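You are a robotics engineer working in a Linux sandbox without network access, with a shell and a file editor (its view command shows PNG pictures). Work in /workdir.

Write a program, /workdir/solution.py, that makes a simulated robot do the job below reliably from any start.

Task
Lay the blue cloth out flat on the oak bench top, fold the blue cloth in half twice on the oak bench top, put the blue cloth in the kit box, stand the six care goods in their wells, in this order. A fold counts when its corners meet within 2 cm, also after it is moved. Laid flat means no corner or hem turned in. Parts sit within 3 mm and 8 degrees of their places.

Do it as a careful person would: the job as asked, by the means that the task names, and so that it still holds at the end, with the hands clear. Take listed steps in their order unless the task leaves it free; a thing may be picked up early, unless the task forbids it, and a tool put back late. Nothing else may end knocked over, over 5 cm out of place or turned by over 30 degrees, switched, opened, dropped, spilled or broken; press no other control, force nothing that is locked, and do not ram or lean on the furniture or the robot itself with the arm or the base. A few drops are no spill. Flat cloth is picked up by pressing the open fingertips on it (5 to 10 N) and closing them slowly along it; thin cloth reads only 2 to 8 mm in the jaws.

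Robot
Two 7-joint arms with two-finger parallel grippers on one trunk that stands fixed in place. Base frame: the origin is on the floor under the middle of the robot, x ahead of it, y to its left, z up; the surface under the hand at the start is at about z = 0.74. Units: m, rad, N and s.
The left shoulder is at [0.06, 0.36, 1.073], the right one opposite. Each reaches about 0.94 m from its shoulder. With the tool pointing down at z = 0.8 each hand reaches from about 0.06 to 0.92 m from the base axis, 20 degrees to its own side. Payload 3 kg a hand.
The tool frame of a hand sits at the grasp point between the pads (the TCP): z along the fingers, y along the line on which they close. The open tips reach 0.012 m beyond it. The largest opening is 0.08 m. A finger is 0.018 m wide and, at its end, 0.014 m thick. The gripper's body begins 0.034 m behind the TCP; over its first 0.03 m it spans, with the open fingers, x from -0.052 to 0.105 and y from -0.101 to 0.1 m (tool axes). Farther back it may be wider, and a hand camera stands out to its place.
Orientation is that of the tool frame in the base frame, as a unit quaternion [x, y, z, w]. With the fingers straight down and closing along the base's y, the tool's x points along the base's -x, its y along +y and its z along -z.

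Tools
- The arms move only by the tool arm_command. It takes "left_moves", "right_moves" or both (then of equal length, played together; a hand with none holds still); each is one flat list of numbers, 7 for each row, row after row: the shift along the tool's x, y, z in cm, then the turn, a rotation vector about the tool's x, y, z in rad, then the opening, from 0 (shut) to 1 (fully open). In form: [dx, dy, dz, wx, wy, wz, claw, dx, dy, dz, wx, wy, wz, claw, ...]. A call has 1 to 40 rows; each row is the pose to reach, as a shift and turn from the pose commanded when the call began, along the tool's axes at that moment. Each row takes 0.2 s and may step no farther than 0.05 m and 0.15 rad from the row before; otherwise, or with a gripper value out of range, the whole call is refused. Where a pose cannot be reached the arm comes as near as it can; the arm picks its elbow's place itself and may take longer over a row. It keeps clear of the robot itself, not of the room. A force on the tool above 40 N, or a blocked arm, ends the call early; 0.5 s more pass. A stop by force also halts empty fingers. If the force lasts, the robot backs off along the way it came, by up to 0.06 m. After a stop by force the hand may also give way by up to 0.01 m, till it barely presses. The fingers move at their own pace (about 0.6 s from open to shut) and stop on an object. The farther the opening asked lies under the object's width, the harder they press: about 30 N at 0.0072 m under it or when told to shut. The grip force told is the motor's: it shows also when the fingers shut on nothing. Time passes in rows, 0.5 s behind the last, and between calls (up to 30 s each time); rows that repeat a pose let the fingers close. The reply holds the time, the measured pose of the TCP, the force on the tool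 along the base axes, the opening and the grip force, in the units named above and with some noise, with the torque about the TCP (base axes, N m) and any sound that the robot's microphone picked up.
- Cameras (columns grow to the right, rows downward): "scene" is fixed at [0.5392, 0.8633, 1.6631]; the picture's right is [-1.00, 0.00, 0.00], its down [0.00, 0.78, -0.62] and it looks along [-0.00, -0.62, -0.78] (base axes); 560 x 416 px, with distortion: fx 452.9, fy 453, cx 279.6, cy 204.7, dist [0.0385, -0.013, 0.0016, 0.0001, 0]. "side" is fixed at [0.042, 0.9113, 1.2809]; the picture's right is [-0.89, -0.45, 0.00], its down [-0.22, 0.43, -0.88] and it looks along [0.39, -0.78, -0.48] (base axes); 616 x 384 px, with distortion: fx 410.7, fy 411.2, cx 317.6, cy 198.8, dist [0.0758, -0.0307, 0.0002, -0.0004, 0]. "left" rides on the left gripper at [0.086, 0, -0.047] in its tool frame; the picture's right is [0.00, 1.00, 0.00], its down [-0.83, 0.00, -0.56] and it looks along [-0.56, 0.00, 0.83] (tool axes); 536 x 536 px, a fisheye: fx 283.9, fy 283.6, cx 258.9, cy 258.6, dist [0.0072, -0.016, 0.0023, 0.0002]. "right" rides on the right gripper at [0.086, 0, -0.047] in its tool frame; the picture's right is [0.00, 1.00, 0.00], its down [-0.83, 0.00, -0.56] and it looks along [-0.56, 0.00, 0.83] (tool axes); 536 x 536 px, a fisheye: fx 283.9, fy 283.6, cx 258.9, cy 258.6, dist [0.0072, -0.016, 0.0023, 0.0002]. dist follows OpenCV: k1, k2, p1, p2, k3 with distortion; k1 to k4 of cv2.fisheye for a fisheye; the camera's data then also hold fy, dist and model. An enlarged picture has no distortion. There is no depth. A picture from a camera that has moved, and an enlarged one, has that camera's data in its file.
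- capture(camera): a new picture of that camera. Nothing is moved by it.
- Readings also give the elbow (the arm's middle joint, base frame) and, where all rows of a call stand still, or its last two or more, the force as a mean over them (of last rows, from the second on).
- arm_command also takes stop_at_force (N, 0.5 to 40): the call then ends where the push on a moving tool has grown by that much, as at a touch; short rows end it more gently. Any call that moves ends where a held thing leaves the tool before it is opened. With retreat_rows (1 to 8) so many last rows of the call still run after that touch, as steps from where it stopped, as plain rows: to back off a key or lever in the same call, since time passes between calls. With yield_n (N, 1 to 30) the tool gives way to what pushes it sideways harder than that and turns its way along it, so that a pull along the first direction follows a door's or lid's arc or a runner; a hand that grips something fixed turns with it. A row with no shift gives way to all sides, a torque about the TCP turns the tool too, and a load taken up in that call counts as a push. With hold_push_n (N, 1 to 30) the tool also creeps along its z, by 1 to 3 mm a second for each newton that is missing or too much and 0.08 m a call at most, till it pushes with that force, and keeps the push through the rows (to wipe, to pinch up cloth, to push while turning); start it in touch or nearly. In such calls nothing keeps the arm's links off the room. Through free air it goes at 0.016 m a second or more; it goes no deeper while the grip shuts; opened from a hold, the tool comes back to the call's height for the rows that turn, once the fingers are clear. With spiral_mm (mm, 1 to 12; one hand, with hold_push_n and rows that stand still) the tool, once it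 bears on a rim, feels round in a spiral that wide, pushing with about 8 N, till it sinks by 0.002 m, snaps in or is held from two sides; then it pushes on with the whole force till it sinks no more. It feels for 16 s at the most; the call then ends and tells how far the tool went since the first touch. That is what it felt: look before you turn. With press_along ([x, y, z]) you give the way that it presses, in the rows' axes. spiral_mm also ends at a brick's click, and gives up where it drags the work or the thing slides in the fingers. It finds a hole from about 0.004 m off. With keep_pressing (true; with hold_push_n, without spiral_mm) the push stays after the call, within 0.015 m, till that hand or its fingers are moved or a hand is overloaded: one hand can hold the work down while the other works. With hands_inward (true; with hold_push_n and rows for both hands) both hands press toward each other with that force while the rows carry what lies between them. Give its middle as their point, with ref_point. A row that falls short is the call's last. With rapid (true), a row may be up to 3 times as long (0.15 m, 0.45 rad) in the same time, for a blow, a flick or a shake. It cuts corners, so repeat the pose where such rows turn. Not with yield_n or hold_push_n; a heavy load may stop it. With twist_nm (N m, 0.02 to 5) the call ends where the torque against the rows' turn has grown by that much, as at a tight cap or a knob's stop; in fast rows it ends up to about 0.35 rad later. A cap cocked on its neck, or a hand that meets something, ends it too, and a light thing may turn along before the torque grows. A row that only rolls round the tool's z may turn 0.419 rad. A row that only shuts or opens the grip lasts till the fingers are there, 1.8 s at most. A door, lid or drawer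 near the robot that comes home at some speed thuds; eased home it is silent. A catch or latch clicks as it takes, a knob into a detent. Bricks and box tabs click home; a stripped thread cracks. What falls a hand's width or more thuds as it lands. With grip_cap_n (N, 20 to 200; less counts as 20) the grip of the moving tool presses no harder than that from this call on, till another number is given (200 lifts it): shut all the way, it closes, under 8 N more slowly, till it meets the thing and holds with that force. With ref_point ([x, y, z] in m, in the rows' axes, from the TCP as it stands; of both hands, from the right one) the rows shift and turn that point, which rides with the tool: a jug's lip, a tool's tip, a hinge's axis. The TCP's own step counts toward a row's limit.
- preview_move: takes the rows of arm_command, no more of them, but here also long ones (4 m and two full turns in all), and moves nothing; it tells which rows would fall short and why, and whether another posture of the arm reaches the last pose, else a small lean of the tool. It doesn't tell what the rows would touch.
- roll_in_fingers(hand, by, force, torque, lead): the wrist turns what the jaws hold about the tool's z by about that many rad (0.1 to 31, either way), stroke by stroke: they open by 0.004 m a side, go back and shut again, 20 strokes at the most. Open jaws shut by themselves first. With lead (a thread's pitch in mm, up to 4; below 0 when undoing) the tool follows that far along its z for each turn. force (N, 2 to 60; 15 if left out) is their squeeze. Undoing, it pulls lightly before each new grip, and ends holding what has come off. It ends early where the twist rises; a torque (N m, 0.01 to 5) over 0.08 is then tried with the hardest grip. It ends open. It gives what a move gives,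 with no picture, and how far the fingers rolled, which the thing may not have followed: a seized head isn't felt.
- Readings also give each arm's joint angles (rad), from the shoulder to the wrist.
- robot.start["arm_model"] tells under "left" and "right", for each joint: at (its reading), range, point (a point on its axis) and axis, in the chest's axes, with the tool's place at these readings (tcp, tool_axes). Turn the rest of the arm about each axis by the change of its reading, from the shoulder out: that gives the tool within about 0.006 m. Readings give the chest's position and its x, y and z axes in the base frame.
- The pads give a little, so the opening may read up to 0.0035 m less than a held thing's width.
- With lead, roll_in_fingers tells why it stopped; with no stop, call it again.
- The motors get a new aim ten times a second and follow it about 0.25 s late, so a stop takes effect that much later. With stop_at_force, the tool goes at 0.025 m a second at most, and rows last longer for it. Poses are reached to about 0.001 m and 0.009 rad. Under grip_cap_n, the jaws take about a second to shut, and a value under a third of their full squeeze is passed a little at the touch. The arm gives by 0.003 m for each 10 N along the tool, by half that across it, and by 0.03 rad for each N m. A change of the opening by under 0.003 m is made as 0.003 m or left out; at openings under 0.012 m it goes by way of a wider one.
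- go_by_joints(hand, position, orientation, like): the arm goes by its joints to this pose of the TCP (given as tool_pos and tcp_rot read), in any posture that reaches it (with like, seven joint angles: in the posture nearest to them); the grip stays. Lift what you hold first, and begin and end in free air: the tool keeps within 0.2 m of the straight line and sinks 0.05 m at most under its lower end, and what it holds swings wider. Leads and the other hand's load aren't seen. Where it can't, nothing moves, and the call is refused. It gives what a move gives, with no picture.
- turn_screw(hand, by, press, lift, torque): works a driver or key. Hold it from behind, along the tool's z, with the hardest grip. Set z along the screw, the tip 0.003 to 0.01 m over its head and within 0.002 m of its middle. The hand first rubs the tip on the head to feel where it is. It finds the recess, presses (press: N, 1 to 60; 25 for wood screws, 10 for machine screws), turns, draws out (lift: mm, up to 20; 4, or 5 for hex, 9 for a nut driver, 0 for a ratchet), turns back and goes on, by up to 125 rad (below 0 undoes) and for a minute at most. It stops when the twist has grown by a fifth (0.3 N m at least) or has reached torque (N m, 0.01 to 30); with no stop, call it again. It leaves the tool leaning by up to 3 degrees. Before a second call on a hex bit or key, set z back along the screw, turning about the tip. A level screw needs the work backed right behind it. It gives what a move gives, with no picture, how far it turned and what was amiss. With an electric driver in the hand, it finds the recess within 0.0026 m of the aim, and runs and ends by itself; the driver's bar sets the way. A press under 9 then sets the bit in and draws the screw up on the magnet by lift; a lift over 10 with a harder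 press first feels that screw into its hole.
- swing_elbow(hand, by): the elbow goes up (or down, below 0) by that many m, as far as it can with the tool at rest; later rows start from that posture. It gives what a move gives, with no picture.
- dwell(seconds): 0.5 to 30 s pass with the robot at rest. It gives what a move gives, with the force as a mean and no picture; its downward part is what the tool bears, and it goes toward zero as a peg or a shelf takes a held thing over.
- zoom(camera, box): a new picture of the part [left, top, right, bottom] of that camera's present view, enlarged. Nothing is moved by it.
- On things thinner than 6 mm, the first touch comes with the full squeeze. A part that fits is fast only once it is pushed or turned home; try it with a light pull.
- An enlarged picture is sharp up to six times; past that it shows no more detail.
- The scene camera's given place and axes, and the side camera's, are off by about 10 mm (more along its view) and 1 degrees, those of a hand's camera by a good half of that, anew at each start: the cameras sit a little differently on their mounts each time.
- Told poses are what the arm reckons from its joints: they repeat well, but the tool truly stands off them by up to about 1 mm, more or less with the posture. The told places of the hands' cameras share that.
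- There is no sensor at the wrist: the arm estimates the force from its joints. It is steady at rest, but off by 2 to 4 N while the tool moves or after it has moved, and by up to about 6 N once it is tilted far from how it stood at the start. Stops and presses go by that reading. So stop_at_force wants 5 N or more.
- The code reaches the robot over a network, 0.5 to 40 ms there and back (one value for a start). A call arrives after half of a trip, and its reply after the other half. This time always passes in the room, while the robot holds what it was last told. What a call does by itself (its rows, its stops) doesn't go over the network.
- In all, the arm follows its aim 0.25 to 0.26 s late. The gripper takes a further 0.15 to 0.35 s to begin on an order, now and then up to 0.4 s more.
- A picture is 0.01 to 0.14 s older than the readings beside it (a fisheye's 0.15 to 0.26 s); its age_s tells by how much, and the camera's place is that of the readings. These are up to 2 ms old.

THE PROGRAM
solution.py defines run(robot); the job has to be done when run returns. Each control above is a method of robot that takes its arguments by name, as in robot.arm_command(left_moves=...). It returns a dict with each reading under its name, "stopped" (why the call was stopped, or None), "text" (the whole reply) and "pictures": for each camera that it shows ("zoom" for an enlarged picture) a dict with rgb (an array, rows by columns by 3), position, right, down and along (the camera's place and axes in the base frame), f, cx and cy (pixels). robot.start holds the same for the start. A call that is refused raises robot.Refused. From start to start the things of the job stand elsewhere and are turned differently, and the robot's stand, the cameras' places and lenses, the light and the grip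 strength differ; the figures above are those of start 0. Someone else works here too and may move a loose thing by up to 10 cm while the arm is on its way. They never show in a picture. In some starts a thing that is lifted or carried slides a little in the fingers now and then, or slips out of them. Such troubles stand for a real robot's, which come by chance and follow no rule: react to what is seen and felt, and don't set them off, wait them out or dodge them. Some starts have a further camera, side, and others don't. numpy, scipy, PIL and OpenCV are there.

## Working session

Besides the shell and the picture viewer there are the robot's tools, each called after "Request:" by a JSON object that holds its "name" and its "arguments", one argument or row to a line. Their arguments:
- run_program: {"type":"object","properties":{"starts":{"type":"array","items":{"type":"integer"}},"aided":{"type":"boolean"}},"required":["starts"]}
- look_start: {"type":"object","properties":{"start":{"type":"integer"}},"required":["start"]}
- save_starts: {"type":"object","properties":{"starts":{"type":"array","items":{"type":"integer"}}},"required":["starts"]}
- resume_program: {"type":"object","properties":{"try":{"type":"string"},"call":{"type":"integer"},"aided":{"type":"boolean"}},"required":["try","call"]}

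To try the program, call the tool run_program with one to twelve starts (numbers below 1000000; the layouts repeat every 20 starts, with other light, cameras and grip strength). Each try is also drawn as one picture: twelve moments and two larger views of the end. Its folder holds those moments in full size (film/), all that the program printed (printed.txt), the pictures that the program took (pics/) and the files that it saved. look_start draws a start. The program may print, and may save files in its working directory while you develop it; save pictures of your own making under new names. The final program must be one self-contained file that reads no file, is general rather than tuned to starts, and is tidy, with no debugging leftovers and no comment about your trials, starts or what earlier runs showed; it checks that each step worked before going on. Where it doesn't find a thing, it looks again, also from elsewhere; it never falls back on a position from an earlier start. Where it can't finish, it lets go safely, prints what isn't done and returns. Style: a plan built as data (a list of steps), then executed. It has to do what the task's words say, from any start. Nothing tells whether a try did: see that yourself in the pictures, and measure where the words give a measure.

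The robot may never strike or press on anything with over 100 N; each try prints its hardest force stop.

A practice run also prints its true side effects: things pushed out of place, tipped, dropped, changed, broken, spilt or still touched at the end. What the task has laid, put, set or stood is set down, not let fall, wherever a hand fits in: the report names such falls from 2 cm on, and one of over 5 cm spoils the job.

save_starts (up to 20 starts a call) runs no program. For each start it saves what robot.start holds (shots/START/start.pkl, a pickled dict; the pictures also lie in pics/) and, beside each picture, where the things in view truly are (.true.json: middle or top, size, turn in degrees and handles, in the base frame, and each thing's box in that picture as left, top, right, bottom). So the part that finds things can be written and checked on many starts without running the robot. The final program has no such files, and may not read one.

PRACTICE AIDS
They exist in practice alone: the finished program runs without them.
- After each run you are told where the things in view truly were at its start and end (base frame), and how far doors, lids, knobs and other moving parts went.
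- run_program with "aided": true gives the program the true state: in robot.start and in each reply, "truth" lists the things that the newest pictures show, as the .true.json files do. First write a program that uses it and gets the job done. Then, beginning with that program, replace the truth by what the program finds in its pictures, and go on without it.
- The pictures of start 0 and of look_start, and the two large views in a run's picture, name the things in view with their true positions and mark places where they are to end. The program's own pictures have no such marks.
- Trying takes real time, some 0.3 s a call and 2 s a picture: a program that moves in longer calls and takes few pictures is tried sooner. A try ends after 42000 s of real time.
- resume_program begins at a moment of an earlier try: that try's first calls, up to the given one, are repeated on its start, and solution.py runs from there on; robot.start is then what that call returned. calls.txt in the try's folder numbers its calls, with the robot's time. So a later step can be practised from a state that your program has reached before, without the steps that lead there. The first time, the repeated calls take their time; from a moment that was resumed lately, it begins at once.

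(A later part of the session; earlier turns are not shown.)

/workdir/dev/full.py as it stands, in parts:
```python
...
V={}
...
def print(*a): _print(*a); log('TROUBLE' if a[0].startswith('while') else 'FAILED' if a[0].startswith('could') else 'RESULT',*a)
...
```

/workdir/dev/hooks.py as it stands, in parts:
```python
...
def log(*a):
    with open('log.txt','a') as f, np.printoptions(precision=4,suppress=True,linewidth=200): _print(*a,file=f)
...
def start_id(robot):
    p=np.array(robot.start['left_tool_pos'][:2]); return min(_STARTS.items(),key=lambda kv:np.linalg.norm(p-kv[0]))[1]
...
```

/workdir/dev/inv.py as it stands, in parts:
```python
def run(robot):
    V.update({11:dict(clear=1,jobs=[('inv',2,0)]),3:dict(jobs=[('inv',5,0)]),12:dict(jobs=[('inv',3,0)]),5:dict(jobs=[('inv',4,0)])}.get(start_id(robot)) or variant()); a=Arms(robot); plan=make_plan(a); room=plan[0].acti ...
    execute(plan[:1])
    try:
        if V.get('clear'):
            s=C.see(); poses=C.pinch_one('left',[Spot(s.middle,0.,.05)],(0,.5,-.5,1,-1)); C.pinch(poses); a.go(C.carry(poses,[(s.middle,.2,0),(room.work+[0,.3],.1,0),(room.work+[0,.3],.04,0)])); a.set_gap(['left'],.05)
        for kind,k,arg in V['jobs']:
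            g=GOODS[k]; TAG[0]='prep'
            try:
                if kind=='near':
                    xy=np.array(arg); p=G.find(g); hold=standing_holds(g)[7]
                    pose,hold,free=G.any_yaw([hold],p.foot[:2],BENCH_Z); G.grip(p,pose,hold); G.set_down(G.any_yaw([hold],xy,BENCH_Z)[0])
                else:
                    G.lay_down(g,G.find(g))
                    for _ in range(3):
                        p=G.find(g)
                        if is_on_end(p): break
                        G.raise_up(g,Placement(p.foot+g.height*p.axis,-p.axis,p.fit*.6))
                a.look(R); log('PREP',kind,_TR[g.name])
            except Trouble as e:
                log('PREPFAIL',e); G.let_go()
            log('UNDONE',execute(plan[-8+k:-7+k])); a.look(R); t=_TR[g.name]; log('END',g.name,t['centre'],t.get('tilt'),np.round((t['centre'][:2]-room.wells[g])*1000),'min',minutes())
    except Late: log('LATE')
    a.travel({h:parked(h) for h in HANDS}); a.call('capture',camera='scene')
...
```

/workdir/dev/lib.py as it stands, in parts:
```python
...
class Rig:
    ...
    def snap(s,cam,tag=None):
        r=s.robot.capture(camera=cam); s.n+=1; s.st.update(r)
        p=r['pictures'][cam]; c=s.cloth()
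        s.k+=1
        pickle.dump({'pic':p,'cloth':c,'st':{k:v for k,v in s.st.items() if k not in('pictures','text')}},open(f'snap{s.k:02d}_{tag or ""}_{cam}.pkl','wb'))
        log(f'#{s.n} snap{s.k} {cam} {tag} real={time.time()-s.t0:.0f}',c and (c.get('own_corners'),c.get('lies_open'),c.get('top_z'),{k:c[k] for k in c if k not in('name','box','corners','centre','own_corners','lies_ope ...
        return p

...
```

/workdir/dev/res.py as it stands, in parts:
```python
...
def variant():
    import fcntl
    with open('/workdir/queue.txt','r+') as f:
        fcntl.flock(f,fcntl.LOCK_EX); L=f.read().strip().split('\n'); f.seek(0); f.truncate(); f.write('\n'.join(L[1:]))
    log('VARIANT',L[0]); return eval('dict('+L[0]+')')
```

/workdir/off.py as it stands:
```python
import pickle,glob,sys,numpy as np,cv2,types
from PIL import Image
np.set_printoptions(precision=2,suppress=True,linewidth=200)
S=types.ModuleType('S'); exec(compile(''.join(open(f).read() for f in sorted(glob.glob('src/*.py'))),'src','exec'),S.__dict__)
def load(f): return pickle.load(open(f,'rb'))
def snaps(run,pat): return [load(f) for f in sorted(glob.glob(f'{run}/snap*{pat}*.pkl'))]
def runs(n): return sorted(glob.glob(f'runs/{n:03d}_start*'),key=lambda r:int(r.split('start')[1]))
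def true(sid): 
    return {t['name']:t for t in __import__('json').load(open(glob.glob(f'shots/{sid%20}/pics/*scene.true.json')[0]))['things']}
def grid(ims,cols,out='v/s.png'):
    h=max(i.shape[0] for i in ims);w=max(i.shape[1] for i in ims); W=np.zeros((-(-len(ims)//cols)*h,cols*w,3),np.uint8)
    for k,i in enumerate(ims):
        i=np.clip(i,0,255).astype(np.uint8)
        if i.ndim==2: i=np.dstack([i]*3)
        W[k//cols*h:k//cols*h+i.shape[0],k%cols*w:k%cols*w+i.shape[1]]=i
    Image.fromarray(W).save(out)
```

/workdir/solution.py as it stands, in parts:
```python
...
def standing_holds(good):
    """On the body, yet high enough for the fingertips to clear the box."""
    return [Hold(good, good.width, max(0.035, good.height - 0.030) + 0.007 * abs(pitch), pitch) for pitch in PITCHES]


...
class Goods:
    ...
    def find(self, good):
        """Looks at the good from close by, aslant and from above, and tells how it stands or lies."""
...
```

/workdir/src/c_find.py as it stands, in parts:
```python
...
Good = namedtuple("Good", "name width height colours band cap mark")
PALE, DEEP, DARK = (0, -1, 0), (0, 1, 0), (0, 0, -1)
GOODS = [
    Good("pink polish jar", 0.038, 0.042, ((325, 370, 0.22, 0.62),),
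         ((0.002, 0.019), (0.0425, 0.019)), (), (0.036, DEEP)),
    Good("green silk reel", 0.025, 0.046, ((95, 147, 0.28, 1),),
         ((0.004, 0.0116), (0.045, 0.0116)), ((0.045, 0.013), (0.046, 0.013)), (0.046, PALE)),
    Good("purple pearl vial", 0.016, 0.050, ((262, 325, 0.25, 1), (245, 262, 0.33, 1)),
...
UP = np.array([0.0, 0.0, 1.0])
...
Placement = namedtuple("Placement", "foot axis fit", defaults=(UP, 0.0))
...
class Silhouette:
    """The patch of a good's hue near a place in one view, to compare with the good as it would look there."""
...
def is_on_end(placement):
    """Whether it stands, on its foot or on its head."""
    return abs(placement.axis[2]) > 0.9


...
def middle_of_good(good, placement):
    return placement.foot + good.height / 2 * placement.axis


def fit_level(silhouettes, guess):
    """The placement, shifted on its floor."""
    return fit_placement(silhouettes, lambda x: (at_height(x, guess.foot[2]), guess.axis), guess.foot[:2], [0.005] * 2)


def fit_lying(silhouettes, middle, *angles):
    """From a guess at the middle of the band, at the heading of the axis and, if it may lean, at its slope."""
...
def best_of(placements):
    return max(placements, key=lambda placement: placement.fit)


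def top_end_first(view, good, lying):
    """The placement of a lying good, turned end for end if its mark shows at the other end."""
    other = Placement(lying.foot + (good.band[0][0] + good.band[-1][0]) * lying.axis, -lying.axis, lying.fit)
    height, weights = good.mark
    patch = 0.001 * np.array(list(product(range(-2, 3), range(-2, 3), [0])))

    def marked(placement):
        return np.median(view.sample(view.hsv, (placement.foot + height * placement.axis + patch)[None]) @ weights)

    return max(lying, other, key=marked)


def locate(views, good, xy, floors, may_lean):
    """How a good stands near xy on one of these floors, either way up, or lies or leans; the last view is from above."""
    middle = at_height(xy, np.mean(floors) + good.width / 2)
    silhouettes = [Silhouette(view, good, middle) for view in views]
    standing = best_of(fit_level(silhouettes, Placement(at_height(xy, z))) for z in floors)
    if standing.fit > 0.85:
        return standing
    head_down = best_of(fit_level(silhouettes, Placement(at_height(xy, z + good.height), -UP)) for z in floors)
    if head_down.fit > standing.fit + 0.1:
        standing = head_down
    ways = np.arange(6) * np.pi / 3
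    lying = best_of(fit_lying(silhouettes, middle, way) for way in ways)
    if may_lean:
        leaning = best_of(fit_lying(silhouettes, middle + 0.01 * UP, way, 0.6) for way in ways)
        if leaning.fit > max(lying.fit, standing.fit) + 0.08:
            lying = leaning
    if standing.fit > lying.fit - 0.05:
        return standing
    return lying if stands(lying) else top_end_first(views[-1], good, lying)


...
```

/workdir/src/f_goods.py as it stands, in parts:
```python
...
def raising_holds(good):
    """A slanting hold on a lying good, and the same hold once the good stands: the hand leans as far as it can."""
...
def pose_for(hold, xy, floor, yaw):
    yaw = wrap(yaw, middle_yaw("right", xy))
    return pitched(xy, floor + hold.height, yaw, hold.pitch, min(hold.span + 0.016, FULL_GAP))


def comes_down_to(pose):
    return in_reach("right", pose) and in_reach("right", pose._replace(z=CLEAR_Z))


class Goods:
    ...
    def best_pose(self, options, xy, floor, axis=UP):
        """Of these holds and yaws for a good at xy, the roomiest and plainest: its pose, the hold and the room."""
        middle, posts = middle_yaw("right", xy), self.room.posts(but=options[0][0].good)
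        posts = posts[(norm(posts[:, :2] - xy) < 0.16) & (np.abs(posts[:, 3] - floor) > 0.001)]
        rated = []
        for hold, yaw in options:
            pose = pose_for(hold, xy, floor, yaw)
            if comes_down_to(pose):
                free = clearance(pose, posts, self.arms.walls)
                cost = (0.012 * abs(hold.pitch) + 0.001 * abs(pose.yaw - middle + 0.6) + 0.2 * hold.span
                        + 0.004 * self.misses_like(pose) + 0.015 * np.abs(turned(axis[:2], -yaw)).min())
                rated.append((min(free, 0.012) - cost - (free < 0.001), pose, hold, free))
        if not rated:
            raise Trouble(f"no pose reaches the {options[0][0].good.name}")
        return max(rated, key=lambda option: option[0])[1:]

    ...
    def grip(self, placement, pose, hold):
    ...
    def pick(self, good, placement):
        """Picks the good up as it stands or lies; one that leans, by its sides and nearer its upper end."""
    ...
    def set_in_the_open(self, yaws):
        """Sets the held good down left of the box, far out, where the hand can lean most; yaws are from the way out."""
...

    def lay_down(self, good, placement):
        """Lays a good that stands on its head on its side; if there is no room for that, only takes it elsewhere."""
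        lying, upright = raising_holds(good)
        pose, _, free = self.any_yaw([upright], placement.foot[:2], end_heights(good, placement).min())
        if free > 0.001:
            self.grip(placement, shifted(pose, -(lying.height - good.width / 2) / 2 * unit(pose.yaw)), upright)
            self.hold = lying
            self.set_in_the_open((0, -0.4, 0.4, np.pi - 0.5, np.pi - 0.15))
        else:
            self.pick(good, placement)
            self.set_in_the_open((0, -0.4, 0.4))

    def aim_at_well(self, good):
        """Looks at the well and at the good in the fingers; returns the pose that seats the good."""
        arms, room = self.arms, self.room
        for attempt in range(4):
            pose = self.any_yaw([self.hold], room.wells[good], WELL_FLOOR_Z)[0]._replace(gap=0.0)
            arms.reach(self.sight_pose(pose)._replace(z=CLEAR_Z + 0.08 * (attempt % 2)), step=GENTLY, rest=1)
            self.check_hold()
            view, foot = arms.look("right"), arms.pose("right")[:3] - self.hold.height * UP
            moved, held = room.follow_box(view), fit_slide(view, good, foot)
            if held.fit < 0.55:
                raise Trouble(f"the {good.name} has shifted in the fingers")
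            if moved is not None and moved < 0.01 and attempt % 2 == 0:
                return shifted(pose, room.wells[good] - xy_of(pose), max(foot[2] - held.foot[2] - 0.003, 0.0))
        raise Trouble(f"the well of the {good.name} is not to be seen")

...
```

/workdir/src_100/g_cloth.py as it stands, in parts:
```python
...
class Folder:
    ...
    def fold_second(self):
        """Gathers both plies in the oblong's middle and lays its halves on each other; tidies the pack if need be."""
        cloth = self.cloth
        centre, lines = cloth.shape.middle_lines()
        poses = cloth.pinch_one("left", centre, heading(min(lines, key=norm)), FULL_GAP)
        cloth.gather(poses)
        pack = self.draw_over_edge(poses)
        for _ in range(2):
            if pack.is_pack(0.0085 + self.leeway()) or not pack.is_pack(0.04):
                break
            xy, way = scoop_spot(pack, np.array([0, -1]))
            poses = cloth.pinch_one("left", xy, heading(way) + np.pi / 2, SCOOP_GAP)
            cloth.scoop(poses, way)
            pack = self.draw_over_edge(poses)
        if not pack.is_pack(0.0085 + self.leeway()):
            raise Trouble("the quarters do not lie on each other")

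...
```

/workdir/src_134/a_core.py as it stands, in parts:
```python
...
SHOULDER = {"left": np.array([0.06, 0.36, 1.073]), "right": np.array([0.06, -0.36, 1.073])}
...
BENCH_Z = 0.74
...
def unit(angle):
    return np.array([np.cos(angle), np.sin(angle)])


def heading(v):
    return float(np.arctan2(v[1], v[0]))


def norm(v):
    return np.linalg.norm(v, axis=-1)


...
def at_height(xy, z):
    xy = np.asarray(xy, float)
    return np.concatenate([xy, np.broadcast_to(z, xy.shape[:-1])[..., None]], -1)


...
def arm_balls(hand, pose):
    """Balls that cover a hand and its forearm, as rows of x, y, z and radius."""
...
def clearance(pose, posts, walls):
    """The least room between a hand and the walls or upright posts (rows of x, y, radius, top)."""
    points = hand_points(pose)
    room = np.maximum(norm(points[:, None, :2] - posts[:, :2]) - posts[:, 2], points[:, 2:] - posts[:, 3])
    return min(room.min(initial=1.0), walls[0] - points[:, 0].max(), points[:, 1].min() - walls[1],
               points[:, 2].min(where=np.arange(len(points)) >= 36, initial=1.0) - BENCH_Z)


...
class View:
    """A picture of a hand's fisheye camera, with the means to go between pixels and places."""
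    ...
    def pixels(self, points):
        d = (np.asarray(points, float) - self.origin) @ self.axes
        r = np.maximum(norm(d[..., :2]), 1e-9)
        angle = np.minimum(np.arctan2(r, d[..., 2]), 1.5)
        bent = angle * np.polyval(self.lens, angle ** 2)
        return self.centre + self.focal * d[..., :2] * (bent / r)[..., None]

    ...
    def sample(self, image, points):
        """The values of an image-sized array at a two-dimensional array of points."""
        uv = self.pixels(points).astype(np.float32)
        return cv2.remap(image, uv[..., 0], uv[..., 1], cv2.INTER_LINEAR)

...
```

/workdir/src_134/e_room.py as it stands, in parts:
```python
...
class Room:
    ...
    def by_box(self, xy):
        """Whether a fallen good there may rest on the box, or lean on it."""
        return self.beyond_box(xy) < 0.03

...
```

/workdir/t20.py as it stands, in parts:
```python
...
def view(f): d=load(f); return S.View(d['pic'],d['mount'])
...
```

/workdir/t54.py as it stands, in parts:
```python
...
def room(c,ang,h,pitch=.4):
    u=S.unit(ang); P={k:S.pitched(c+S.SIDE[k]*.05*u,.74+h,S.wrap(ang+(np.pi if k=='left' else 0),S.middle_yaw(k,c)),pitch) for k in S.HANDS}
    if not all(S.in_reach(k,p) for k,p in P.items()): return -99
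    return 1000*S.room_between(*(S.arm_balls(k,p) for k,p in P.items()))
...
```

```bash
cd /workdir && python3 - <<'E'
def sub(f,a,b):
    s=open(f).read(); assert s.count(a)==1,(f,a,s.count(a)); open(f,'w').write(s.replace(a,b))
c='src/c_find.py'; g='src/f_goods.py'
s=open(c).read(); a=s.index('def top_end_first'); b=s.index('def locate')
open('dev/old_top.txt','w').write(s[a:b].replace('top_end_first','old_top'))
s=s[:a]+'''def top_end_first(views, good, lying):
    """The placement of a lying good, turned end for end if its mark shows on the upper side of the other end."""
    other = Placement(lying.foot + (good.band[0][0] + good.band[-1][0]) * lying.axis, -lying.axis, lying.fit)
    height, weights = good.mark
    patch = 0.001 * np.array(list(product(range(-2, 3), range(-2, 3), [0]))) + good.width / 2 * UP

    def marked(placement):
        points = (placement.foot + height * placement.axis + patch)[None]
        return sum(np.median(view.sample(view.hsv, points) @ weights) for view in views)

    return max(lying, other, key=marked)


'''+s[b:]
s=s.replace('top_end_first(views[-1], good, lying)','top_end_first(views, good, lying)').replace('''"""How a good stands near xy on one of these floors, either way up, or lies or leans; the last view is from above."""''','''"""How a good stands on one of these floors near xy, either way up, or else how it lies or leans."""''')
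open(c,'w').write(s)
s=open(g).read(); a=s.index('    def lay_down'); b=s.index('    def aim_at_well')
s=s[:a]+'''    def lay_down(self, good, placement):
        """Lays a good that stands on its head on its side; if it is not in the open, only takes it there."""
        room, (lying, upright) = self.room, raising_holds(good)
        outward = heading(placement.foot[:2] - SHOULDER["right"][:2])
        xy = placement.foot[:2] - (lying.height - good.width / 2) / 2 * unit(outward)
        pose = pose_for(upright, xy, BENCH_Z, outward)
        if xy[1] > room.bay[1] and not room.by_box(xy) and comes_down_to(pose) and room.clearance(pose, but=good) > 0.001:
            self.grip(placement, pose, upright)
            self.hold = lying
            self.set_in_the_open((0, np.pi - 0.5, np.pi - 0.15))
        else:
            self.pick(good, placement)
            self.set_in_the_open((0, -0.4, 0.4))

'''+s[b:]
open(g,'w').write(s)
sub(g,'''                rated.append((min(free, 0.012) - cost - (free < 0.001), pose, hold, free))''',
'''                balls = arm_balls("right", pose)
                cost += max(self.arms.walls[1] - (balls[:, 1] - balls[:, 3]).min(), 0.0)
                rated.append((min(free, 0.012) - cost - (free < 0.001), pose, hold, free))''')
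E
cat > t89.py <<'E'
from off import *
import re,collections
from multiprocessing import Pool
exec(open('dev/old_top.txt').read(),S.__dict__)
def job(r):
    out=[]; L=open(r+'/log.txt').read().split('\n'); last=[]
    for l in L:
        m=re.match(r'#\d+ snap(\d+) right',l)
        if m: last.append(int(m[1]))
        elif l.startswith('#') : continue
        elif l.startswith('pick'): last=[None]
        m=re.match(r'found (.*) lies.* tilt (\d+) ',l)
        if m and 60<int(m[2])<120 and len(last)>=3 and last[-2]:
            g=[g for g in S.GOODS if g.name==m[1]][0]
            D=[load(glob.glob(f'{r}/snap{n:03d}_*')[0]) for n in last[-2:]]; V=[S.View(d['pic'],d['mount']) for d in D]
            t=[t for t in D[1]['truth'] if t['name']==g.name]
            if not t: continue
            c=np.array(t[0]['centre']); sil=[S.Silhouette(v,g,c) for v in V]
            ly=S.best_of(S.fit_lying(sil,c,w) for w in np.arange(6)*np.pi/3)
            n,o=S.top_end_first(V,g,ly),S.old_top(V[1],g,ly)
            dn=S.fit_level(sil,S.Placement(S.at_height(c[:2],c[2]-g.width/2+g.height),-S.UP))
            e=lambda p:(S.middle_of_good(g,p)-c)@p.axis*1000
            out.append(f"{r[5:]} {last[-1]} {g.name.split()[-1]} fit {ly.fit:.2f} dn {dn.fit:.2f} new {e(n):.1f} old {e(o):.1f} {'SAME' if n.axis@o.axis>0 else 'DIFF'}")
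    return out[:9]
R=[f[:-8] for f in glob.glob('runs/*/log.txt') if re.search(r'found .* lies .* tilt 9',open(f).read()) and glob.glob(f[:-8]+'/snap*')]
with Pool(8) as p:
    for o in p.map(job,sorted(R)):
        for l in o: print(l)
E
time python3 t89.py 2>&1 | tail -110
```

```text
039_start48 43 bottle fit 0.94 dn 0.60 new -2.8 old -2.8 SAME
039_start48 97 stick fit 0.90 dn 0.45 new -1.4 old -1.4 SAME
039_start48 98 stick fit 0.90 dn 0.49 new -0.3 old -0.3 SAME
039_start48 116 bottle fit 0.92 dn 0.62 new -2.6 old -2.6 SAME
039_start48 120 bottle fit 0.93 dn 0.64 new -1.3 old -1.3 SAME
039_start48 121 bottle fit 0.93 dn 0.61 new -0.8 old -0.8 SAME
039_start48 128 bottle fit 0.92 dn 0.60 new -0.7 old -0.7 SAME
039_start48 132 bottle fit 0.95 dn 0.65 new -0.6 old -0.6 SAME
039_start48 133 bottle fit 0.92 dn 0.59 new -0.5 old -0.5 SAME
039_start53 20 vial fit 0.81 dn 0.45 new -2.4 old -2.4 SAME
039_start53 65 vial fit 0.80 dn 0.53 new -0.1 old -0.1 SAME
039_start53 69 vial fit 0.85 dn 0.44 new -0.9 old -0.9 SAME
039_start53 70 vial fit 0.76 dn 0.45 new -0.5 old -0.5 SAME
039_start55 31 stick fit 0.90 dn 0.43 new -3.9 old -3.9 SAME
039_start55 51 reel fit 0.93 dn 0.52 new -1.1 old -1.1 SAME
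039_start55 55 reel fit 0.92 dn 0.52 new -1.3 old -1.3 SAME
039_start55 59 reel fit 0.93 dn 0.52 new -0.6 old -0.6 SAME
039_start55 63 reel fit 0.92 dn 0.52 new -1.5 old -1.5 SAME
039_start55 67 reel fit 0.93 dn 0.52 new -0.6 old -0.6 SAME
039_start55 71 reel fit 0.92 dn 0.53 new -0.4 old -0.4 SAME
039_start55 75 vial fit 0.78 dn 0.42 new -3.2 old -3.2 SAME
039_start55 78 vial fit 0.80 dn 0.41 new -4.0 old -4.0 SAME
039_start59 52 reel fit 0.93 dn 0.69 new -0.9 old -0.9 SAME
039_start59 56 reel fit 0.94 dn 0.64 new -2.9 old -0.1 DIFF
039_start59 60 reel fit 0.91 dn 0.64 new -2.8 old -0.2 DIFF
039_start59 64 reel fit 0.92 dn 0.64 new -2.4 old -0.6 DIFF
039_start59 68 reel fit 0.94 dn 0.64 new -3.4 old 0.4 DIFF
039_start59 72 reel fit 0.90 dn 0.65 new -1.9 old -1.1 DIFF
039_start59 76 reel fit 0.93 dn 0.64 new -2.4 old -0.6 DIFF
039_start59 80 vial fit 0.86 dn 0.35 new -0.6 old -0.6 SAME
039_start59 84 vial fit 0.85 dn 0.44 new -1.8 old -1.8 SAME
053_start65 40 jar fit 0.94 dn 0.74 new -0.5 old -0.5 SAME
053_start65 71 reel fit 0.95 dn 0.67 new -2.6 old -2.6 SAME
053_start65 89 vial fit 0.83 dn 0.46 new -1.1 old -1.1 SAME
053_start65 93 vial fit 0.87 dn 0.50 new -0.1 old -0.1 SAME
053_start65 109 stick fit 0.91 dn 0.47 new -0.9 old -0.9 SAME
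053_start65 113 stick fit 0.93 dn 0.57 new -1.5 old -1.5 SAME
053_start65 122 brush fit 0.87 dn 0.25 new 0.4 old 16.6 DIFF
053_start65 126 brush fit 0.87 dn 0.26 new -0.2 old -0.2 SAME
053_start65 130 brush fit 0.91 dn 0.47 new -2.2 old -2.2 SAME
053_start77 26 vial fit 0.89 dn 0.43 new -1.1 old -1.1 SAME
053_start77 36 brush fit 0.88 dn 0.26 new -2.0 old -2.0 SAME
053_start77 75 reel fit 0.91 dn 0.52 new -2.6 old -0.4 DIFF
053_start77 79 reel fit 0.95 dn 0.82 new -1.1 old -1.1 SAME
053_start77 88 vial fit 0.87 dn 0.53 new -1.0 old -1.0 SAME
053_start77 92 vial fit 0.88 dn 0.49 new -1.4 old -1.4 SAME
053_start77 101 stick fit 0.88 dn 0.37 new -2.1 old -2.1 SAME
053_start77 105 stick fit 0.93 dn 0.57 new -2.0 old -2.0 SAME
053_start77 134 brush fit 0.85 dn 0.26 new -2.0 old -2.0 SAME
061_start92 28 bottle fit 0.94 dn 0.75 new -1.4 old -1.4 SAME
065_start101 73 vial fit 0.85 dn 0.35 new -4.9 old -4.9 SAME
065_start101 77 vial fit 0.87 dn 0.45 new -2.6 old -2.6 SAME
117_start172 20 reel fit 0.91 dn 0.51 new -1.3 old -1.3 SAME
136_start11 21 vial fit 0.87 dn 0.53 new -2.8 old -2.8 SAME
136_start11 25 vial fit 0.88 dn 0.39 new 0.6 old 0.6 SAME
136_start11 39 vial fit 0.89 dn 0.55 new -4.5 old 9.5 DIFF
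136_start11 49 vial fit 0.89 dn 0.52 new 3.5 old 3.5 SAME
136_start11 53 vial fit 0.88 dn 0.41 new -3.8 old -3.8 SAME
136_start12 19 stick fit 0.91 dn 0.42 new -2.4 old -2.4 SAME
136_start12 23 stick fit 0.91 dn 0.51 new -2.8 old -2.8 SAME
136_start28 20 stick fit 0.88 dn 0.55 new -4.8 old -4.8 SAME
136_start28 25 stick fit 0.90 dn 0.57 new -0.9 old -0.9 SAME
136_start28 40 stick fit 0.91 dn 0.54 new -1.2 old 7.2 DIFF
136_start28 50 stick fit 0.91 dn 0.55 new -1.2 old 7.2 DIFF
136_start28 60 stick fit 0.90 dn 0.56 new -1.6 old 7.6 DIFF
136_start28 70 stick fit 0.90 dn 0.55 new -1.4 old 7.4 DIFF
136_start28 80 stick fit 0.90 dn 0.55 new -0.8 old 6.8 DIFF
136_start28 90 stick fit 0.90 dn 0.54 new -0.6 old 6.6 DIFF
136_start28 100 stick fit 0.91 dn 0.56 new -2.0 old 8.0 DIFF
136_start3 19 bottle fit 0.95 dn 0.47 new -2.3 old -2.3 SAME
136_start3 23 bottle fit 0.94 dn 0.64 new -4.0 old -4.0 SAME
real	0m15.076s
user	0m24.152s
sys	0m0.655s
```

```bash
cd /workdir && grep -h "reel" runs/053_start77/log.txt runs/053_start65/log.txt runs/117_start172/log.txt| grep -v "^pick\|^STEP" | cut -c1-130; cat > t90.py <<'E'
from off import *
ims=[]; g=S.GOODS[1]
for r,n in (('039_start55',51),('039_start55',59),('039_start59',52),('039_start59',56),('039_start59',64),('053_start65',71),('053_start77',75),('053_start77',79),('117_start172',20)):
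    D=[load(glob.glob(f'runs/{r}/snap{k:03d}_*')[0]) for k in (n-1,n)]; V=[S.View(d['pic'],d['mount']) for d in D]
    t=[t for t in D[1]['truth'] if t['name']==g.name][0]; c=np.array(t['centre']); print(r,n,t)
    for v in V:
        u=np.int32(v.pixels(c)); im=cv2.getRectSubPix(np.array(v.picture['rgb']),(100,100),(float(u[0]),float(u[1]))); im=cv2.resize(im,(250,250),interpolation=cv2.INTER_CUBIC)
        cv2.putText(im,f"{r} {n} {t['yaw']}",(2,12),0,.4,(255,0,0),1); ims.append(im)
grid(ims,6)
E
python3 t90.py
```

```text
found green silk reel stands fit 0.94 err [ 0.2 -1.1  0. ] tilt 0 0 yaw -28.0 0
found green silk reel stands fit 0.94 err [-0.3 -1.8  0. ] tilt 0 0 yaw -28.0 0
LYING {'name': 'green silk reel', 'centre': [0.449, -0.381, 0.753], 'size': [0.025, 0.025, 0.046], 'yaw': 15.0, 'tilt': 90, 'foot_
found green silk reel lies fit 0.91 err [-0.7  0.2  2.7] tilt 90 90 yaw 15.0 -74
found green silk reel lies fit 0.95 err [-0.3  0.7  2.7] tilt 90 90 yaw 15.0 -74
found green silk reel lies fit 0.95 err [ 1.4  0.2 -1.5] tilt 90 90 yaw -59.0 -149
found green silk reel lies fit 0.96 err [-1.2 -1.7 -1.5] tilt 90 90 yaw -59.0 -149
found green silk reel stands fit 0.9 err [ 0.  -0.8  0. ] tilt 0 0 yaw 120.0 0
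found green silk reel stands fit 0.96 err [-1.4 -1.7  0. ] tilt 0 0 yaw 120.0 0
END green silk reel [0.651, -0.261, 0.767] 0 [2. 3.]
found green silk reel stands fit 0.91 err [-0.4  0.5  0. ] tilt 0 0 yaw 24.0 0
found green silk reel stands fit 0.95 err [0.6 1.5 0. ] tilt 0 0 yaw 24.0 0
found green silk reel lies fit 0.92 err [-2.9  0.9  4.5] tilt 55 53 yaw -62.0 -59
found green silk reel lies fit 0.91 err [-1.3  2.   4.5] tilt 55 53 yaw -62.0 -59
found green silk reel lies fit 0.95 err [ 3.   1.7 -3.1] tilt 90 90 yaw 77.0 166
found green silk reel lies fit 0.95 err [-2.   0.6 -3.1] tilt 90 90 yaw 77.0 166
found green silk reel stands fit 0.94 err [-0.5  1.   0. ] tilt 0 0 yaw -23.0 0
found green silk reel stands fit 0.93 err [0.3 2.  0. ] tilt 0 0 yaw -23.0 0
FAILED could not stand the green silk reel in its well: the green silk reel did not go into its well
found green silk reel stands fit 0.94 err [-0.6 -0.2  0. ] tilt 0 0 yaw -45.0 0
found green silk reel stands fit 0.95 err [0.6 1.6 0. ] tilt 0 0 yaw -45.0 0
END green silk reel [0.542, -0.305, 0.767] 0 [-3. -2.]
found green silk reel stands fit 0.91 err [1.9 1.  0. ] tilt 0 0 yaw 155.0 0
found green silk reel stands fit 0.94 err [0.2 0.7 0. ] tilt 0 0 yaw 155.0 0
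FAILED could not get the green silk reel out of the cloth's way: stopped on the way: stopped in row 10 (right hand): the held thin
found green silk reel lies fit 0.91 err [ 1.9 -0.9  0.1] tilt 90 90 yaw -162.0 108
found green silk reel lies fit 0.67 err [-4.3 16.1  0.1] tilt 90 90 yaw -162.0 108
END green silk reel [0.721, -0.444, 0.753] 90 [  14. -104.]
039_start55 51 {'name': 'green silk reel', 'centre': [0.707, -0.357, 0.776], 'size': [0.025, 0.025, 0.046], 'yaw': 0.0, 'tilt': 90, 'foot_top_z': [0.76, 0.793]}
039_start55 59 {'name': 'green silk reel', 'centre': [0.707, -0.357, 0.776], 'size': [0.025, 0.025, 0.046], 'yaw': 0.0, 'tilt': 90, 'foot_top_z': [0.76, 0.793]}
039_start59 52 {'name': 'green silk reel', 'centre': [0.435, -0.547, 0.753], 'size': [0.025, 0.025, 0.046], 'yaw': 55.0, 'tilt': 90, 'foot_top_z': [0.735, 0.77]}
039_start59 56 {'name': 'green silk reel', 'centre': [0.547, 0.02, 0.753], 'size': [0.025, 0.025, 0.046], 'yaw': 111.0, 'tilt': 90, 'foot_top_z': [0.735, 0.77]}
039_start59 64 {'name': 'green silk reel', 'centre': [0.547, 0.02, 0.753], 'size': [0.025, 0.025, 0.046], 'yaw': 111.0, 'tilt': 90, 'foot_top_z': [0.735, 0.77]}
053_start65 71 {'name': 'green silk reel', 'centre': [0.773, -0.107, 0.753], 'size': [0.025, 0.025, 0.046], 'yaw': 77.0, 'tilt': 90, 'foot_top_z': [0.735, 0.77]}
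053_start77 75 {'name': 'green silk reel', 'centre': [0.457, -0.378, 0.752], 'size': [0.025, 0.025, 0.046], 'yaw': 15.0, 'tilt': 90, 'foot_top_z': [0.738, 0.767]}
053_start77 79 {'name': 'green silk reel', 'centre': [0.642, 0.129, 0.752], 'size': [0.025, 0.025, 0.046], 'yaw': -59.0, 'tilt': 90, 'foot_top_z': [0.738, 0.767]}
117_start172 20 {'name': 'green silk reel', 'centre': [0.703, -0.188, 0.757], 'size': [0.025, 0.025, 0.046], 'yaw': -162.0, 'tilt': 90, 'foot_top_z': [0.739, 0.774]}
```

View /workdir/v/s.png

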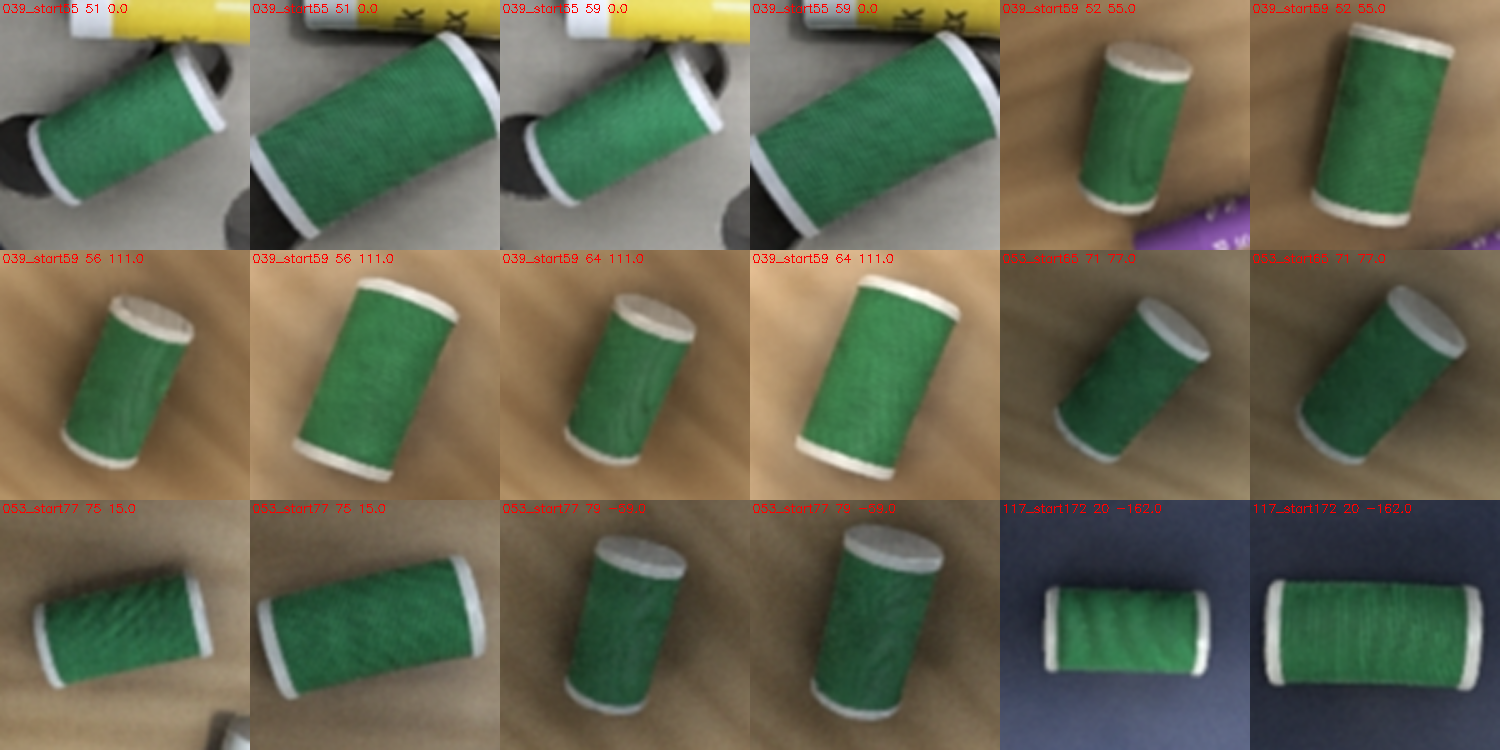

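```bash
cd /workdir && python3 - <<'E'
def sub(f,a,b):
    s=open(f).read(); assert s.count(a)==1,(f,a,s.count(a)); open(f,'w').write(s.replace(a,b))
c='src/c_find.py'
sub(c,'PALE, DEEP, DARK = (0, -1, 0), (0, 1, 0), (0, 0, -1)','PALE, DEEP, DARK, ALIKE = (0, -1, 0), (0, 1, 0), (0, 0, -1), (0, 0, 0)')
sub(c,'(0.046, PALE)),','(0.046, ALIKE)),')
sub(c,'''    return max(lying, other, key=marked)''','''    return max(lying, other, key=lambda placement: (marked(placement), norm(placement.foot - SHOULDER["right"])))''')
s=open('dev/inv.py').read()
s=s.replace("{11:dict(clear=1,jobs=[('inv',2,0)]),3:dict(jobs=[('inv',5,0)]),12:dict(jobs=[('inv',3,0)]),5:dict(jobs=[('inv',4,0)])}.get(start_id(robot)) or variant()",
 "{11:dict(clear=1,jobs=[('inv',2,0)]),3:dict(jobs=[('inv',5,0)]),12:dict(jobs=[('inv',3,0)]),5:dict(jobs=[('inv',4,0)]),8:dict(jobs=[('near',5,(0.22,-0.37)),('lie',1,0)]),17:dict(jobs=[('lie',0,0)])}[start_id(robot)],limit=9")
s=s.replace("""                    G.lay_down(g,G.find(g))
                    for _ in range(3):
""","""                    for _ in range(2):
                        p=G.find(g)
                        if is_on_end(p): G.lay_down(g,p)
                    for _ in range(3*(kind=='inv')):
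""").replace("hold=standing_holds(g)[7]","hold=standing_holds(g)[6]")
open('dev/inv.py','w').write(s)
E
./build.sh res full inv
```

```text
attr? room min
attr? goods get
unused thing
unused rebuild
```

Request:
{"name": "run_program", "arguments": {
  "starts": [8,11,3,12,5,17],
  "aided": true
}}

```text
start 8: the program ran to its end; ended at 133 s after 100 calls; force stops 0; side effects: none; picture: runs/137_start8/film.png
truly, at the start (base frame, m): blue cloth middle [0.451, 0.435, 0.758], its own corners [[0.351, 0.44, 0.751], [0.434, 0.422, 0.741], [0.473, 0.364, 0.755], [0.446, 0.542, 0.741]], 29% lying open; oak bench top top [0.54, 0.06, 0.74], turned -90.0 degrees; kit box top [0.45, -0.118, 0.744], turned -90.0 degrees; teal wash bottle middle [0.269, 0.069, 0.775], turned 47.0 degrees; yellow wax stick middle [0.306, -0.005, 0.768], turned -146.0 degrees; pink polish jar middle [0.29, -0.191, 0.761], turned 88.0 degrees; red dusting brush middle [0.396, -0.369, 0.768], turned 3.0 degrees; green silk reel middle [0.315, -0.313, 0.763], turned 177.0 degrees; purple pearl vial middle [0.255, -0.276, 0.765], turned 146.0 degrees; navy kit box middle [0.45, -0.17, 0.753], turned -90.0 degrees
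truly, at the end (base frame, m): blue cloth middle [0.451, 0.435, 0.758], its own corners [[0.351, 0.44, 0.751], [0.434, 0.422, 0.741], [0.473, 0.364, 0.755], [0.446, 0.542, 0.741]], 29% lying open; oak bench top top [0.54, 0.06, 0.74], turned -90.0 degrees; kit box top [0.45, -0.118, 0.744], turned -90.0 degrees; teal wash bottle middle [0.513, -0.237, 0.779], turned -1.0 degrees; yellow wax stick middle [0.306, -0.005, 0.768], turned -146.0 degrees; pink polish jar middle [0.29, -0.191, 0.761], turned 88.0 degrees; red dusting brush middle [0.396, -0.369, 0.768], turned 3.0 degrees; green silk reel middle [0.456, -0.29, 0.767], turned -151.0 degrees; purple pearl vial middle [0.255, -0.276, 0.765], turned 146.0 degrees; navy kit box middle [0.45, -0.17, 0.753], turned -90.0 degrees; orange seed bead jar middle [0.82, 0.56, 0.782], turned -99.0 degrees; green seed bead jar middle [0.835, 0.47, 0.782], turned -90.0 degrees; purple seed bead jar middle [0.825, 0.38, 0.782], turned -81.0 degrees

start 11: the program ran to its end; ended at 354 s after 225 calls; force stops 0; side effects: none; picture: runs/137_start11/film.png
truly, at the start (base frame, m): blue cloth middle [0.533, 0.17, 0.757], its own corners [[0.439, 0.212, 0.746], [0.51, 0.169, 0.742], [0.549, 0.03, 0.742], [0.609, 0.223, 0.741]], 31% lying open; oak bench top top [0.64, -0.14, 0.74], turned -90.0 degrees; kit box top [0.55, -0.318, 0.744], turned -90.0 degrees; teal wash bottle middle [0.34, -0.265, 0.775], turned -128.0 degrees; yellow wax stick middle [0.326, -0.553, 0.768], turned -123.0 degrees; pink polish jar middle [0.409, -0.449, 0.761], turned 142.0 degrees; red dusting brush middle [0.374, -0.387, 0.768], turned -31.0 degrees; green silk reel middle [0.375, -0.648, 0.763], turned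 -165.0 degrees; purple pearl vial middle [0.455, -0.073, 0.765], turned -166.0 degrees; navy kit box middle [0.55, -0.37, 0.753], turned -90.0 degrees; purple seed bead jar middle [0.925, 0.18, 0.782], turned -81.0 degrees; green seed bead jar middle [0.935, 0.27, 0.782], turned -90.0 degrees
truly, at the end (base frame, m): blue cloth middle [0.559, 0.393, 0.759], its own corners [[0.463, 0.426, 0.764], [0.546, 0.362, 0.742], [0.528, 0.319, 0.742], [0.586, 0.376, 0.742]], 25% lying open; oak bench top top [0.64, -0.14, 0.74], turned -90.0 degrees; kit box top [0.548, -0.321, 0.744], turned -89.0 degrees; teal wash bottle middle [0.34, -0.265, 0.775], turned -128.0 degrees; yellow wax stick middle [0.326, -0.553, 0.768], turned -123.0 degrees; pink polish jar middle [0.409, -0.449, 0.761], turned 142.0 degrees; red dusting brush middle [0.374, -0.387, 0.768], turned -31.0 degrees; green silk reel middle [0.375, -0.648, 0.763], turned -165.0 degrees; purple pearl vial middle [0.492, -0.494, 0.769], turned 138.0 degrees; navy kit box middle [0.549, -0.373, 0.753], turned -89.0 degrees

start 3: the program ran to its end; ended at 202 s after 132 calls; force stops 0; side effects: none; picture: runs/137_start3/film.png
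truly, at the start (base frame, m): blue cloth middle [0.566, 0.358, 0.76], its own corners [[0.463, 0.354, 0.749], [0.539, 0.319, 0.743], [0.6, 0.264, 0.757], [0.611, 0.438, 0.741]], 25% lying open; oak bench top top [0.69, 0.01, 0.74], turned -90.0 degrees; kit box top [0.6, -0.168, 0.744], turned -90.0 degrees; teal wash bottle middle [0.383, -0.354, 0.775], turned 135.0 degrees; yellow wax stick middle [0.533, -0.441, 0.768], turned 7.0 degrees; pink polish jar middle [0.516, 0.053, 0.761], turned -88.0 degrees; red dusting brush middle [0.371, -0.238, 0.768], turned -4.0 degrees; green silk reel middle [0.455, -0.262, 0.763], turned 111.0 degrees; purple pearl vial middle [0.405, -0.305, 0.765], turned -14.0 degrees; navy kit box middle [0.6, -0.22, 0.753], turned -90.0 degrees
truly, at the end (base frame, m): blue cloth middle [0.566, 0.358, 0.76], its own corners [[0.463, 0.354, 0.749], [0.539, 0.319, 0.743], [0.6, 0.264, 0.757], [0.611, 0.438, 0.741]], 25% lying open; oak bench top top [0.69, 0.01, 0.74], turned -90.0 degrees; kit box top [0.601, -0.169, 0.744], turned -90.0 degrees; teal wash bottle middle [0.665, -0.29, 0.779], turned 144.0 degrees; yellow wax stick middle [0.533, -0.441, 0.768], turned 7.0 degrees; pink polish jar middle [0.516, 0.053, 0.761], turned -88.0 degrees; red dusting brush middle [0.371, -0.238, 0.768], turned -4.0 degrees; green silk reel middle [0.455, -0.262, 0.763], turned 111.0 degrees; purple pearl vial middle [0.405, -0.305, 0.765], turned -14.0 degrees; navy kit box middle [0.601, -0.221, 0.753], turned -90.0 degrees

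start 12: the program ran to its end; ended at 194 s after 128 calls; force stops 0; side effects: none; picture: runs/137_start12/film.png
truly, at the start (base frame, m): blue cloth middle [0.696, 0.382, 0.759], its own corners [[0.611, 0.443, 0.751], [0.672, 0.391, 0.741], [0.667, 0.324, 0.753], [0.773, 0.479, 0.741]], 32% lying open; oak bench top top [0.79, 0.01, 0.74], turned -90.0 degrees; kit box top [0.7, -0.168, 0.744], turned -90.0 degrees; teal wash bottle middle [0.643, 0.089, 0.775], turned 47.0 degrees; yellow wax stick middle [0.518, -0.219, 0.768], turned 27.0 degrees; pink polish jar middle [0.568, -0.428, 0.761], turned 144.0 degrees; red dusting brush middle [0.514, -0.387, 0.768], turned 4.0 degrees; green silk reel middle [0.552, -0.097, 0.763], turned 155.0 degrees; purple pearl vial middle [0.483, -0.304, 0.765], turned -70.0 degrees; navy kit box middle [0.7, -0.22, 0.753], turned -90.0 degrees
truly, at the end (base frame, m): blue cloth middle [0.696, 0.382, 0.759], its own corners [[0.611, 0.443, 0.751], [0.672, 0.391, 0.741], [0.667, 0.324, 0.753], [0.773, 0.479, 0.741]], 32% lying open; oak bench top top [0.79, 0.01, 0.74], turned -90.0 degrees; kit box top [0.7, -0.168, 0.744], turned -90.0 degrees; teal wash bottle middle [0.643, 0.089, 0.775], turned 47.0 degrees; yellow wax stick middle [0.707, -0.289, 0.772], turned 15.0 degrees; pink polish jar middle [0.568, -0.428, 0.761], turned 144.0 degrees; red dusting brush middle [0.514, -0.387, 0.768], turned 4.0 degrees; green silk reel middle [0.552, -0.097, 0.763], turned 155.0 degrees; purple pearl vial middle [0.483, -0.304, 0.765], turned -70.0 degrees; navy kit box middle [0.7, -0.22, 0.753], turned -90.0 degrees

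start 5: the program ran to its end; ended at 177 s after 124 calls; force stops 0; side effects: none; picture: runs/137_start5/film.png
truly, at the start (base frame, m): blue cloth middle [0.547, 0.423, 0.757], its own corners [[0.471, 0.487, 0.746], [0.535, 0.417, 0.74], [0.527, 0.293, 0.741], [0.634, 0.503, 0.741]], 32% lying open; oak bench top top [0.64, 0.06, 0.74], turned -90.0 degrees; kit box top [0.55, -0.118, 0.744], turned -90.0 degrees; teal wash bottle middle [0.33, -0.331, 0.775], turned 81.0 degrees; yellow wax stick middle [0.417, -0.362, 0.768], turned 157.0 degrees; pink polish jar middle [0.388, -0.159, 0.761], turned -132.0 degrees; red dusting brush middle [0.49, -0.429, 0.768], turned 26.0 degrees; green silk reel middle [0.33, -0.229, 0.763], turned 24.0 degrees; purple pearl vial middle [0.412, 0.035, 0.765], turned -66.0 degrees; navy kit box middle [0.55, -0.17, 0.753], turned -90.0 degrees
truly, at the end (base frame, m): blue cloth middle [0.547, 0.423, 0.757], its own corners [[0.471, 0.487, 0.746], [0.535, 0.417, 0.74], [0.527, 0.293, 0.741], [0.634, 0.503, 0.741]], 32% lying open; oak bench top top [0.64, 0.06, 0.74], turned -90.0 degrees; kit box top [0.55, -0.119, 0.744], turned -90.0 degrees; teal wash bottle middle [0.33, -0.331, 0.775], turned 81.0 degrees; yellow wax stick middle [0.417, -0.362, 0.768], turned 157.0 degrees; pink polish jar middle [0.388, -0.159, 0.761], turned -132.0 degrees; red dusting brush middle [0.614, -0.291, 0.772], turned 72.0 degrees; green silk reel middle [0.33, -0.229, 0.763], turned 24.0 degrees; purple pearl vial middle [0.412, 0.035, 0.765], turned -66.0 degrees; navy kit box middle [0.55, -0.171, 0.753], turned -90.0 degrees; orange seed bead jar middle [0.92, 0.56, 0.782], turned -99.0 degrees

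start 17: the program ran to its end; ended at 97 s after 60 calls; force stops 0; side effects: none; picture: runs/137_start17/film.png
truly, at the start (base frame, m): blue cloth middle [0.541, 0.432, 0.757], its own corners [[0.441, 0.451, 0.766], [0.514, 0.42, 0.742], [0.547, 0.33, 0.755], [0.595, 0.526, 0.741]], 27% lying open; oak bench top top [0.64, 0.06, 0.74], turned -90.0 degrees; kit box top [0.55, -0.118, 0.744], turned -90.0 degrees; teal wash bottle middle [0.382, -0.184, 0.775], turned -36.0 degrees; yellow wax stick middle [0.518, -0.381, 0.768], turned 64.0 degrees; pink polish jar middle [0.429, 0.098, 0.761], turned 82.0 degrees; red dusting brush middle [0.475, -0.379, 0.768], turned -8.0 degrees; green silk reel middle [0.386, -0.44, 0.763], turned -28.0 degrees; purple pearl vial middle [0.439, -0.375, 0.765], turned 109.0 degrees; navy kit box middle [0.55, -0.17, 0.753], turned -90.0 degrees
truly, at the end (base frame, m): blue cloth middle [0.541, 0.432, 0.757], its own corners [[0.441, 0.451, 0.766], [0.514, 0.42, 0.742], [0.547, 0.33, 0.755], [0.595, 0.526, 0.741]], 27% lying open; oak bench top top [0.64, 0.06, 0.74], turned -90.0 degrees; kit box top [0.551, -0.119, 0.744], turned -91.0 degrees; teal wash bottle middle [0.382, -0.184, 0.775], turned -36.0 degrees; yellow wax stick middle [0.518, -0.381, 0.768], turned 64.0 degrees; pink polish jar middle [0.489, -0.238, 0.765], turned 35.0 degrees; red dusting brush middle [0.475, -0.379, 0.768], turned -8.0 degrees; green silk reel middle [0.386, -0.44, 0.763], turned -28.0 degrees; purple pearl vial middle [0.439, -0.375, 0.765], turned 109.0 degrees; navy kit box middle [0.549, -0.171, 0.753], turned -91.0 degrees; orange seed bead jar middle [0.92, 0.56, 0.782], turned -99.0 degrees
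```

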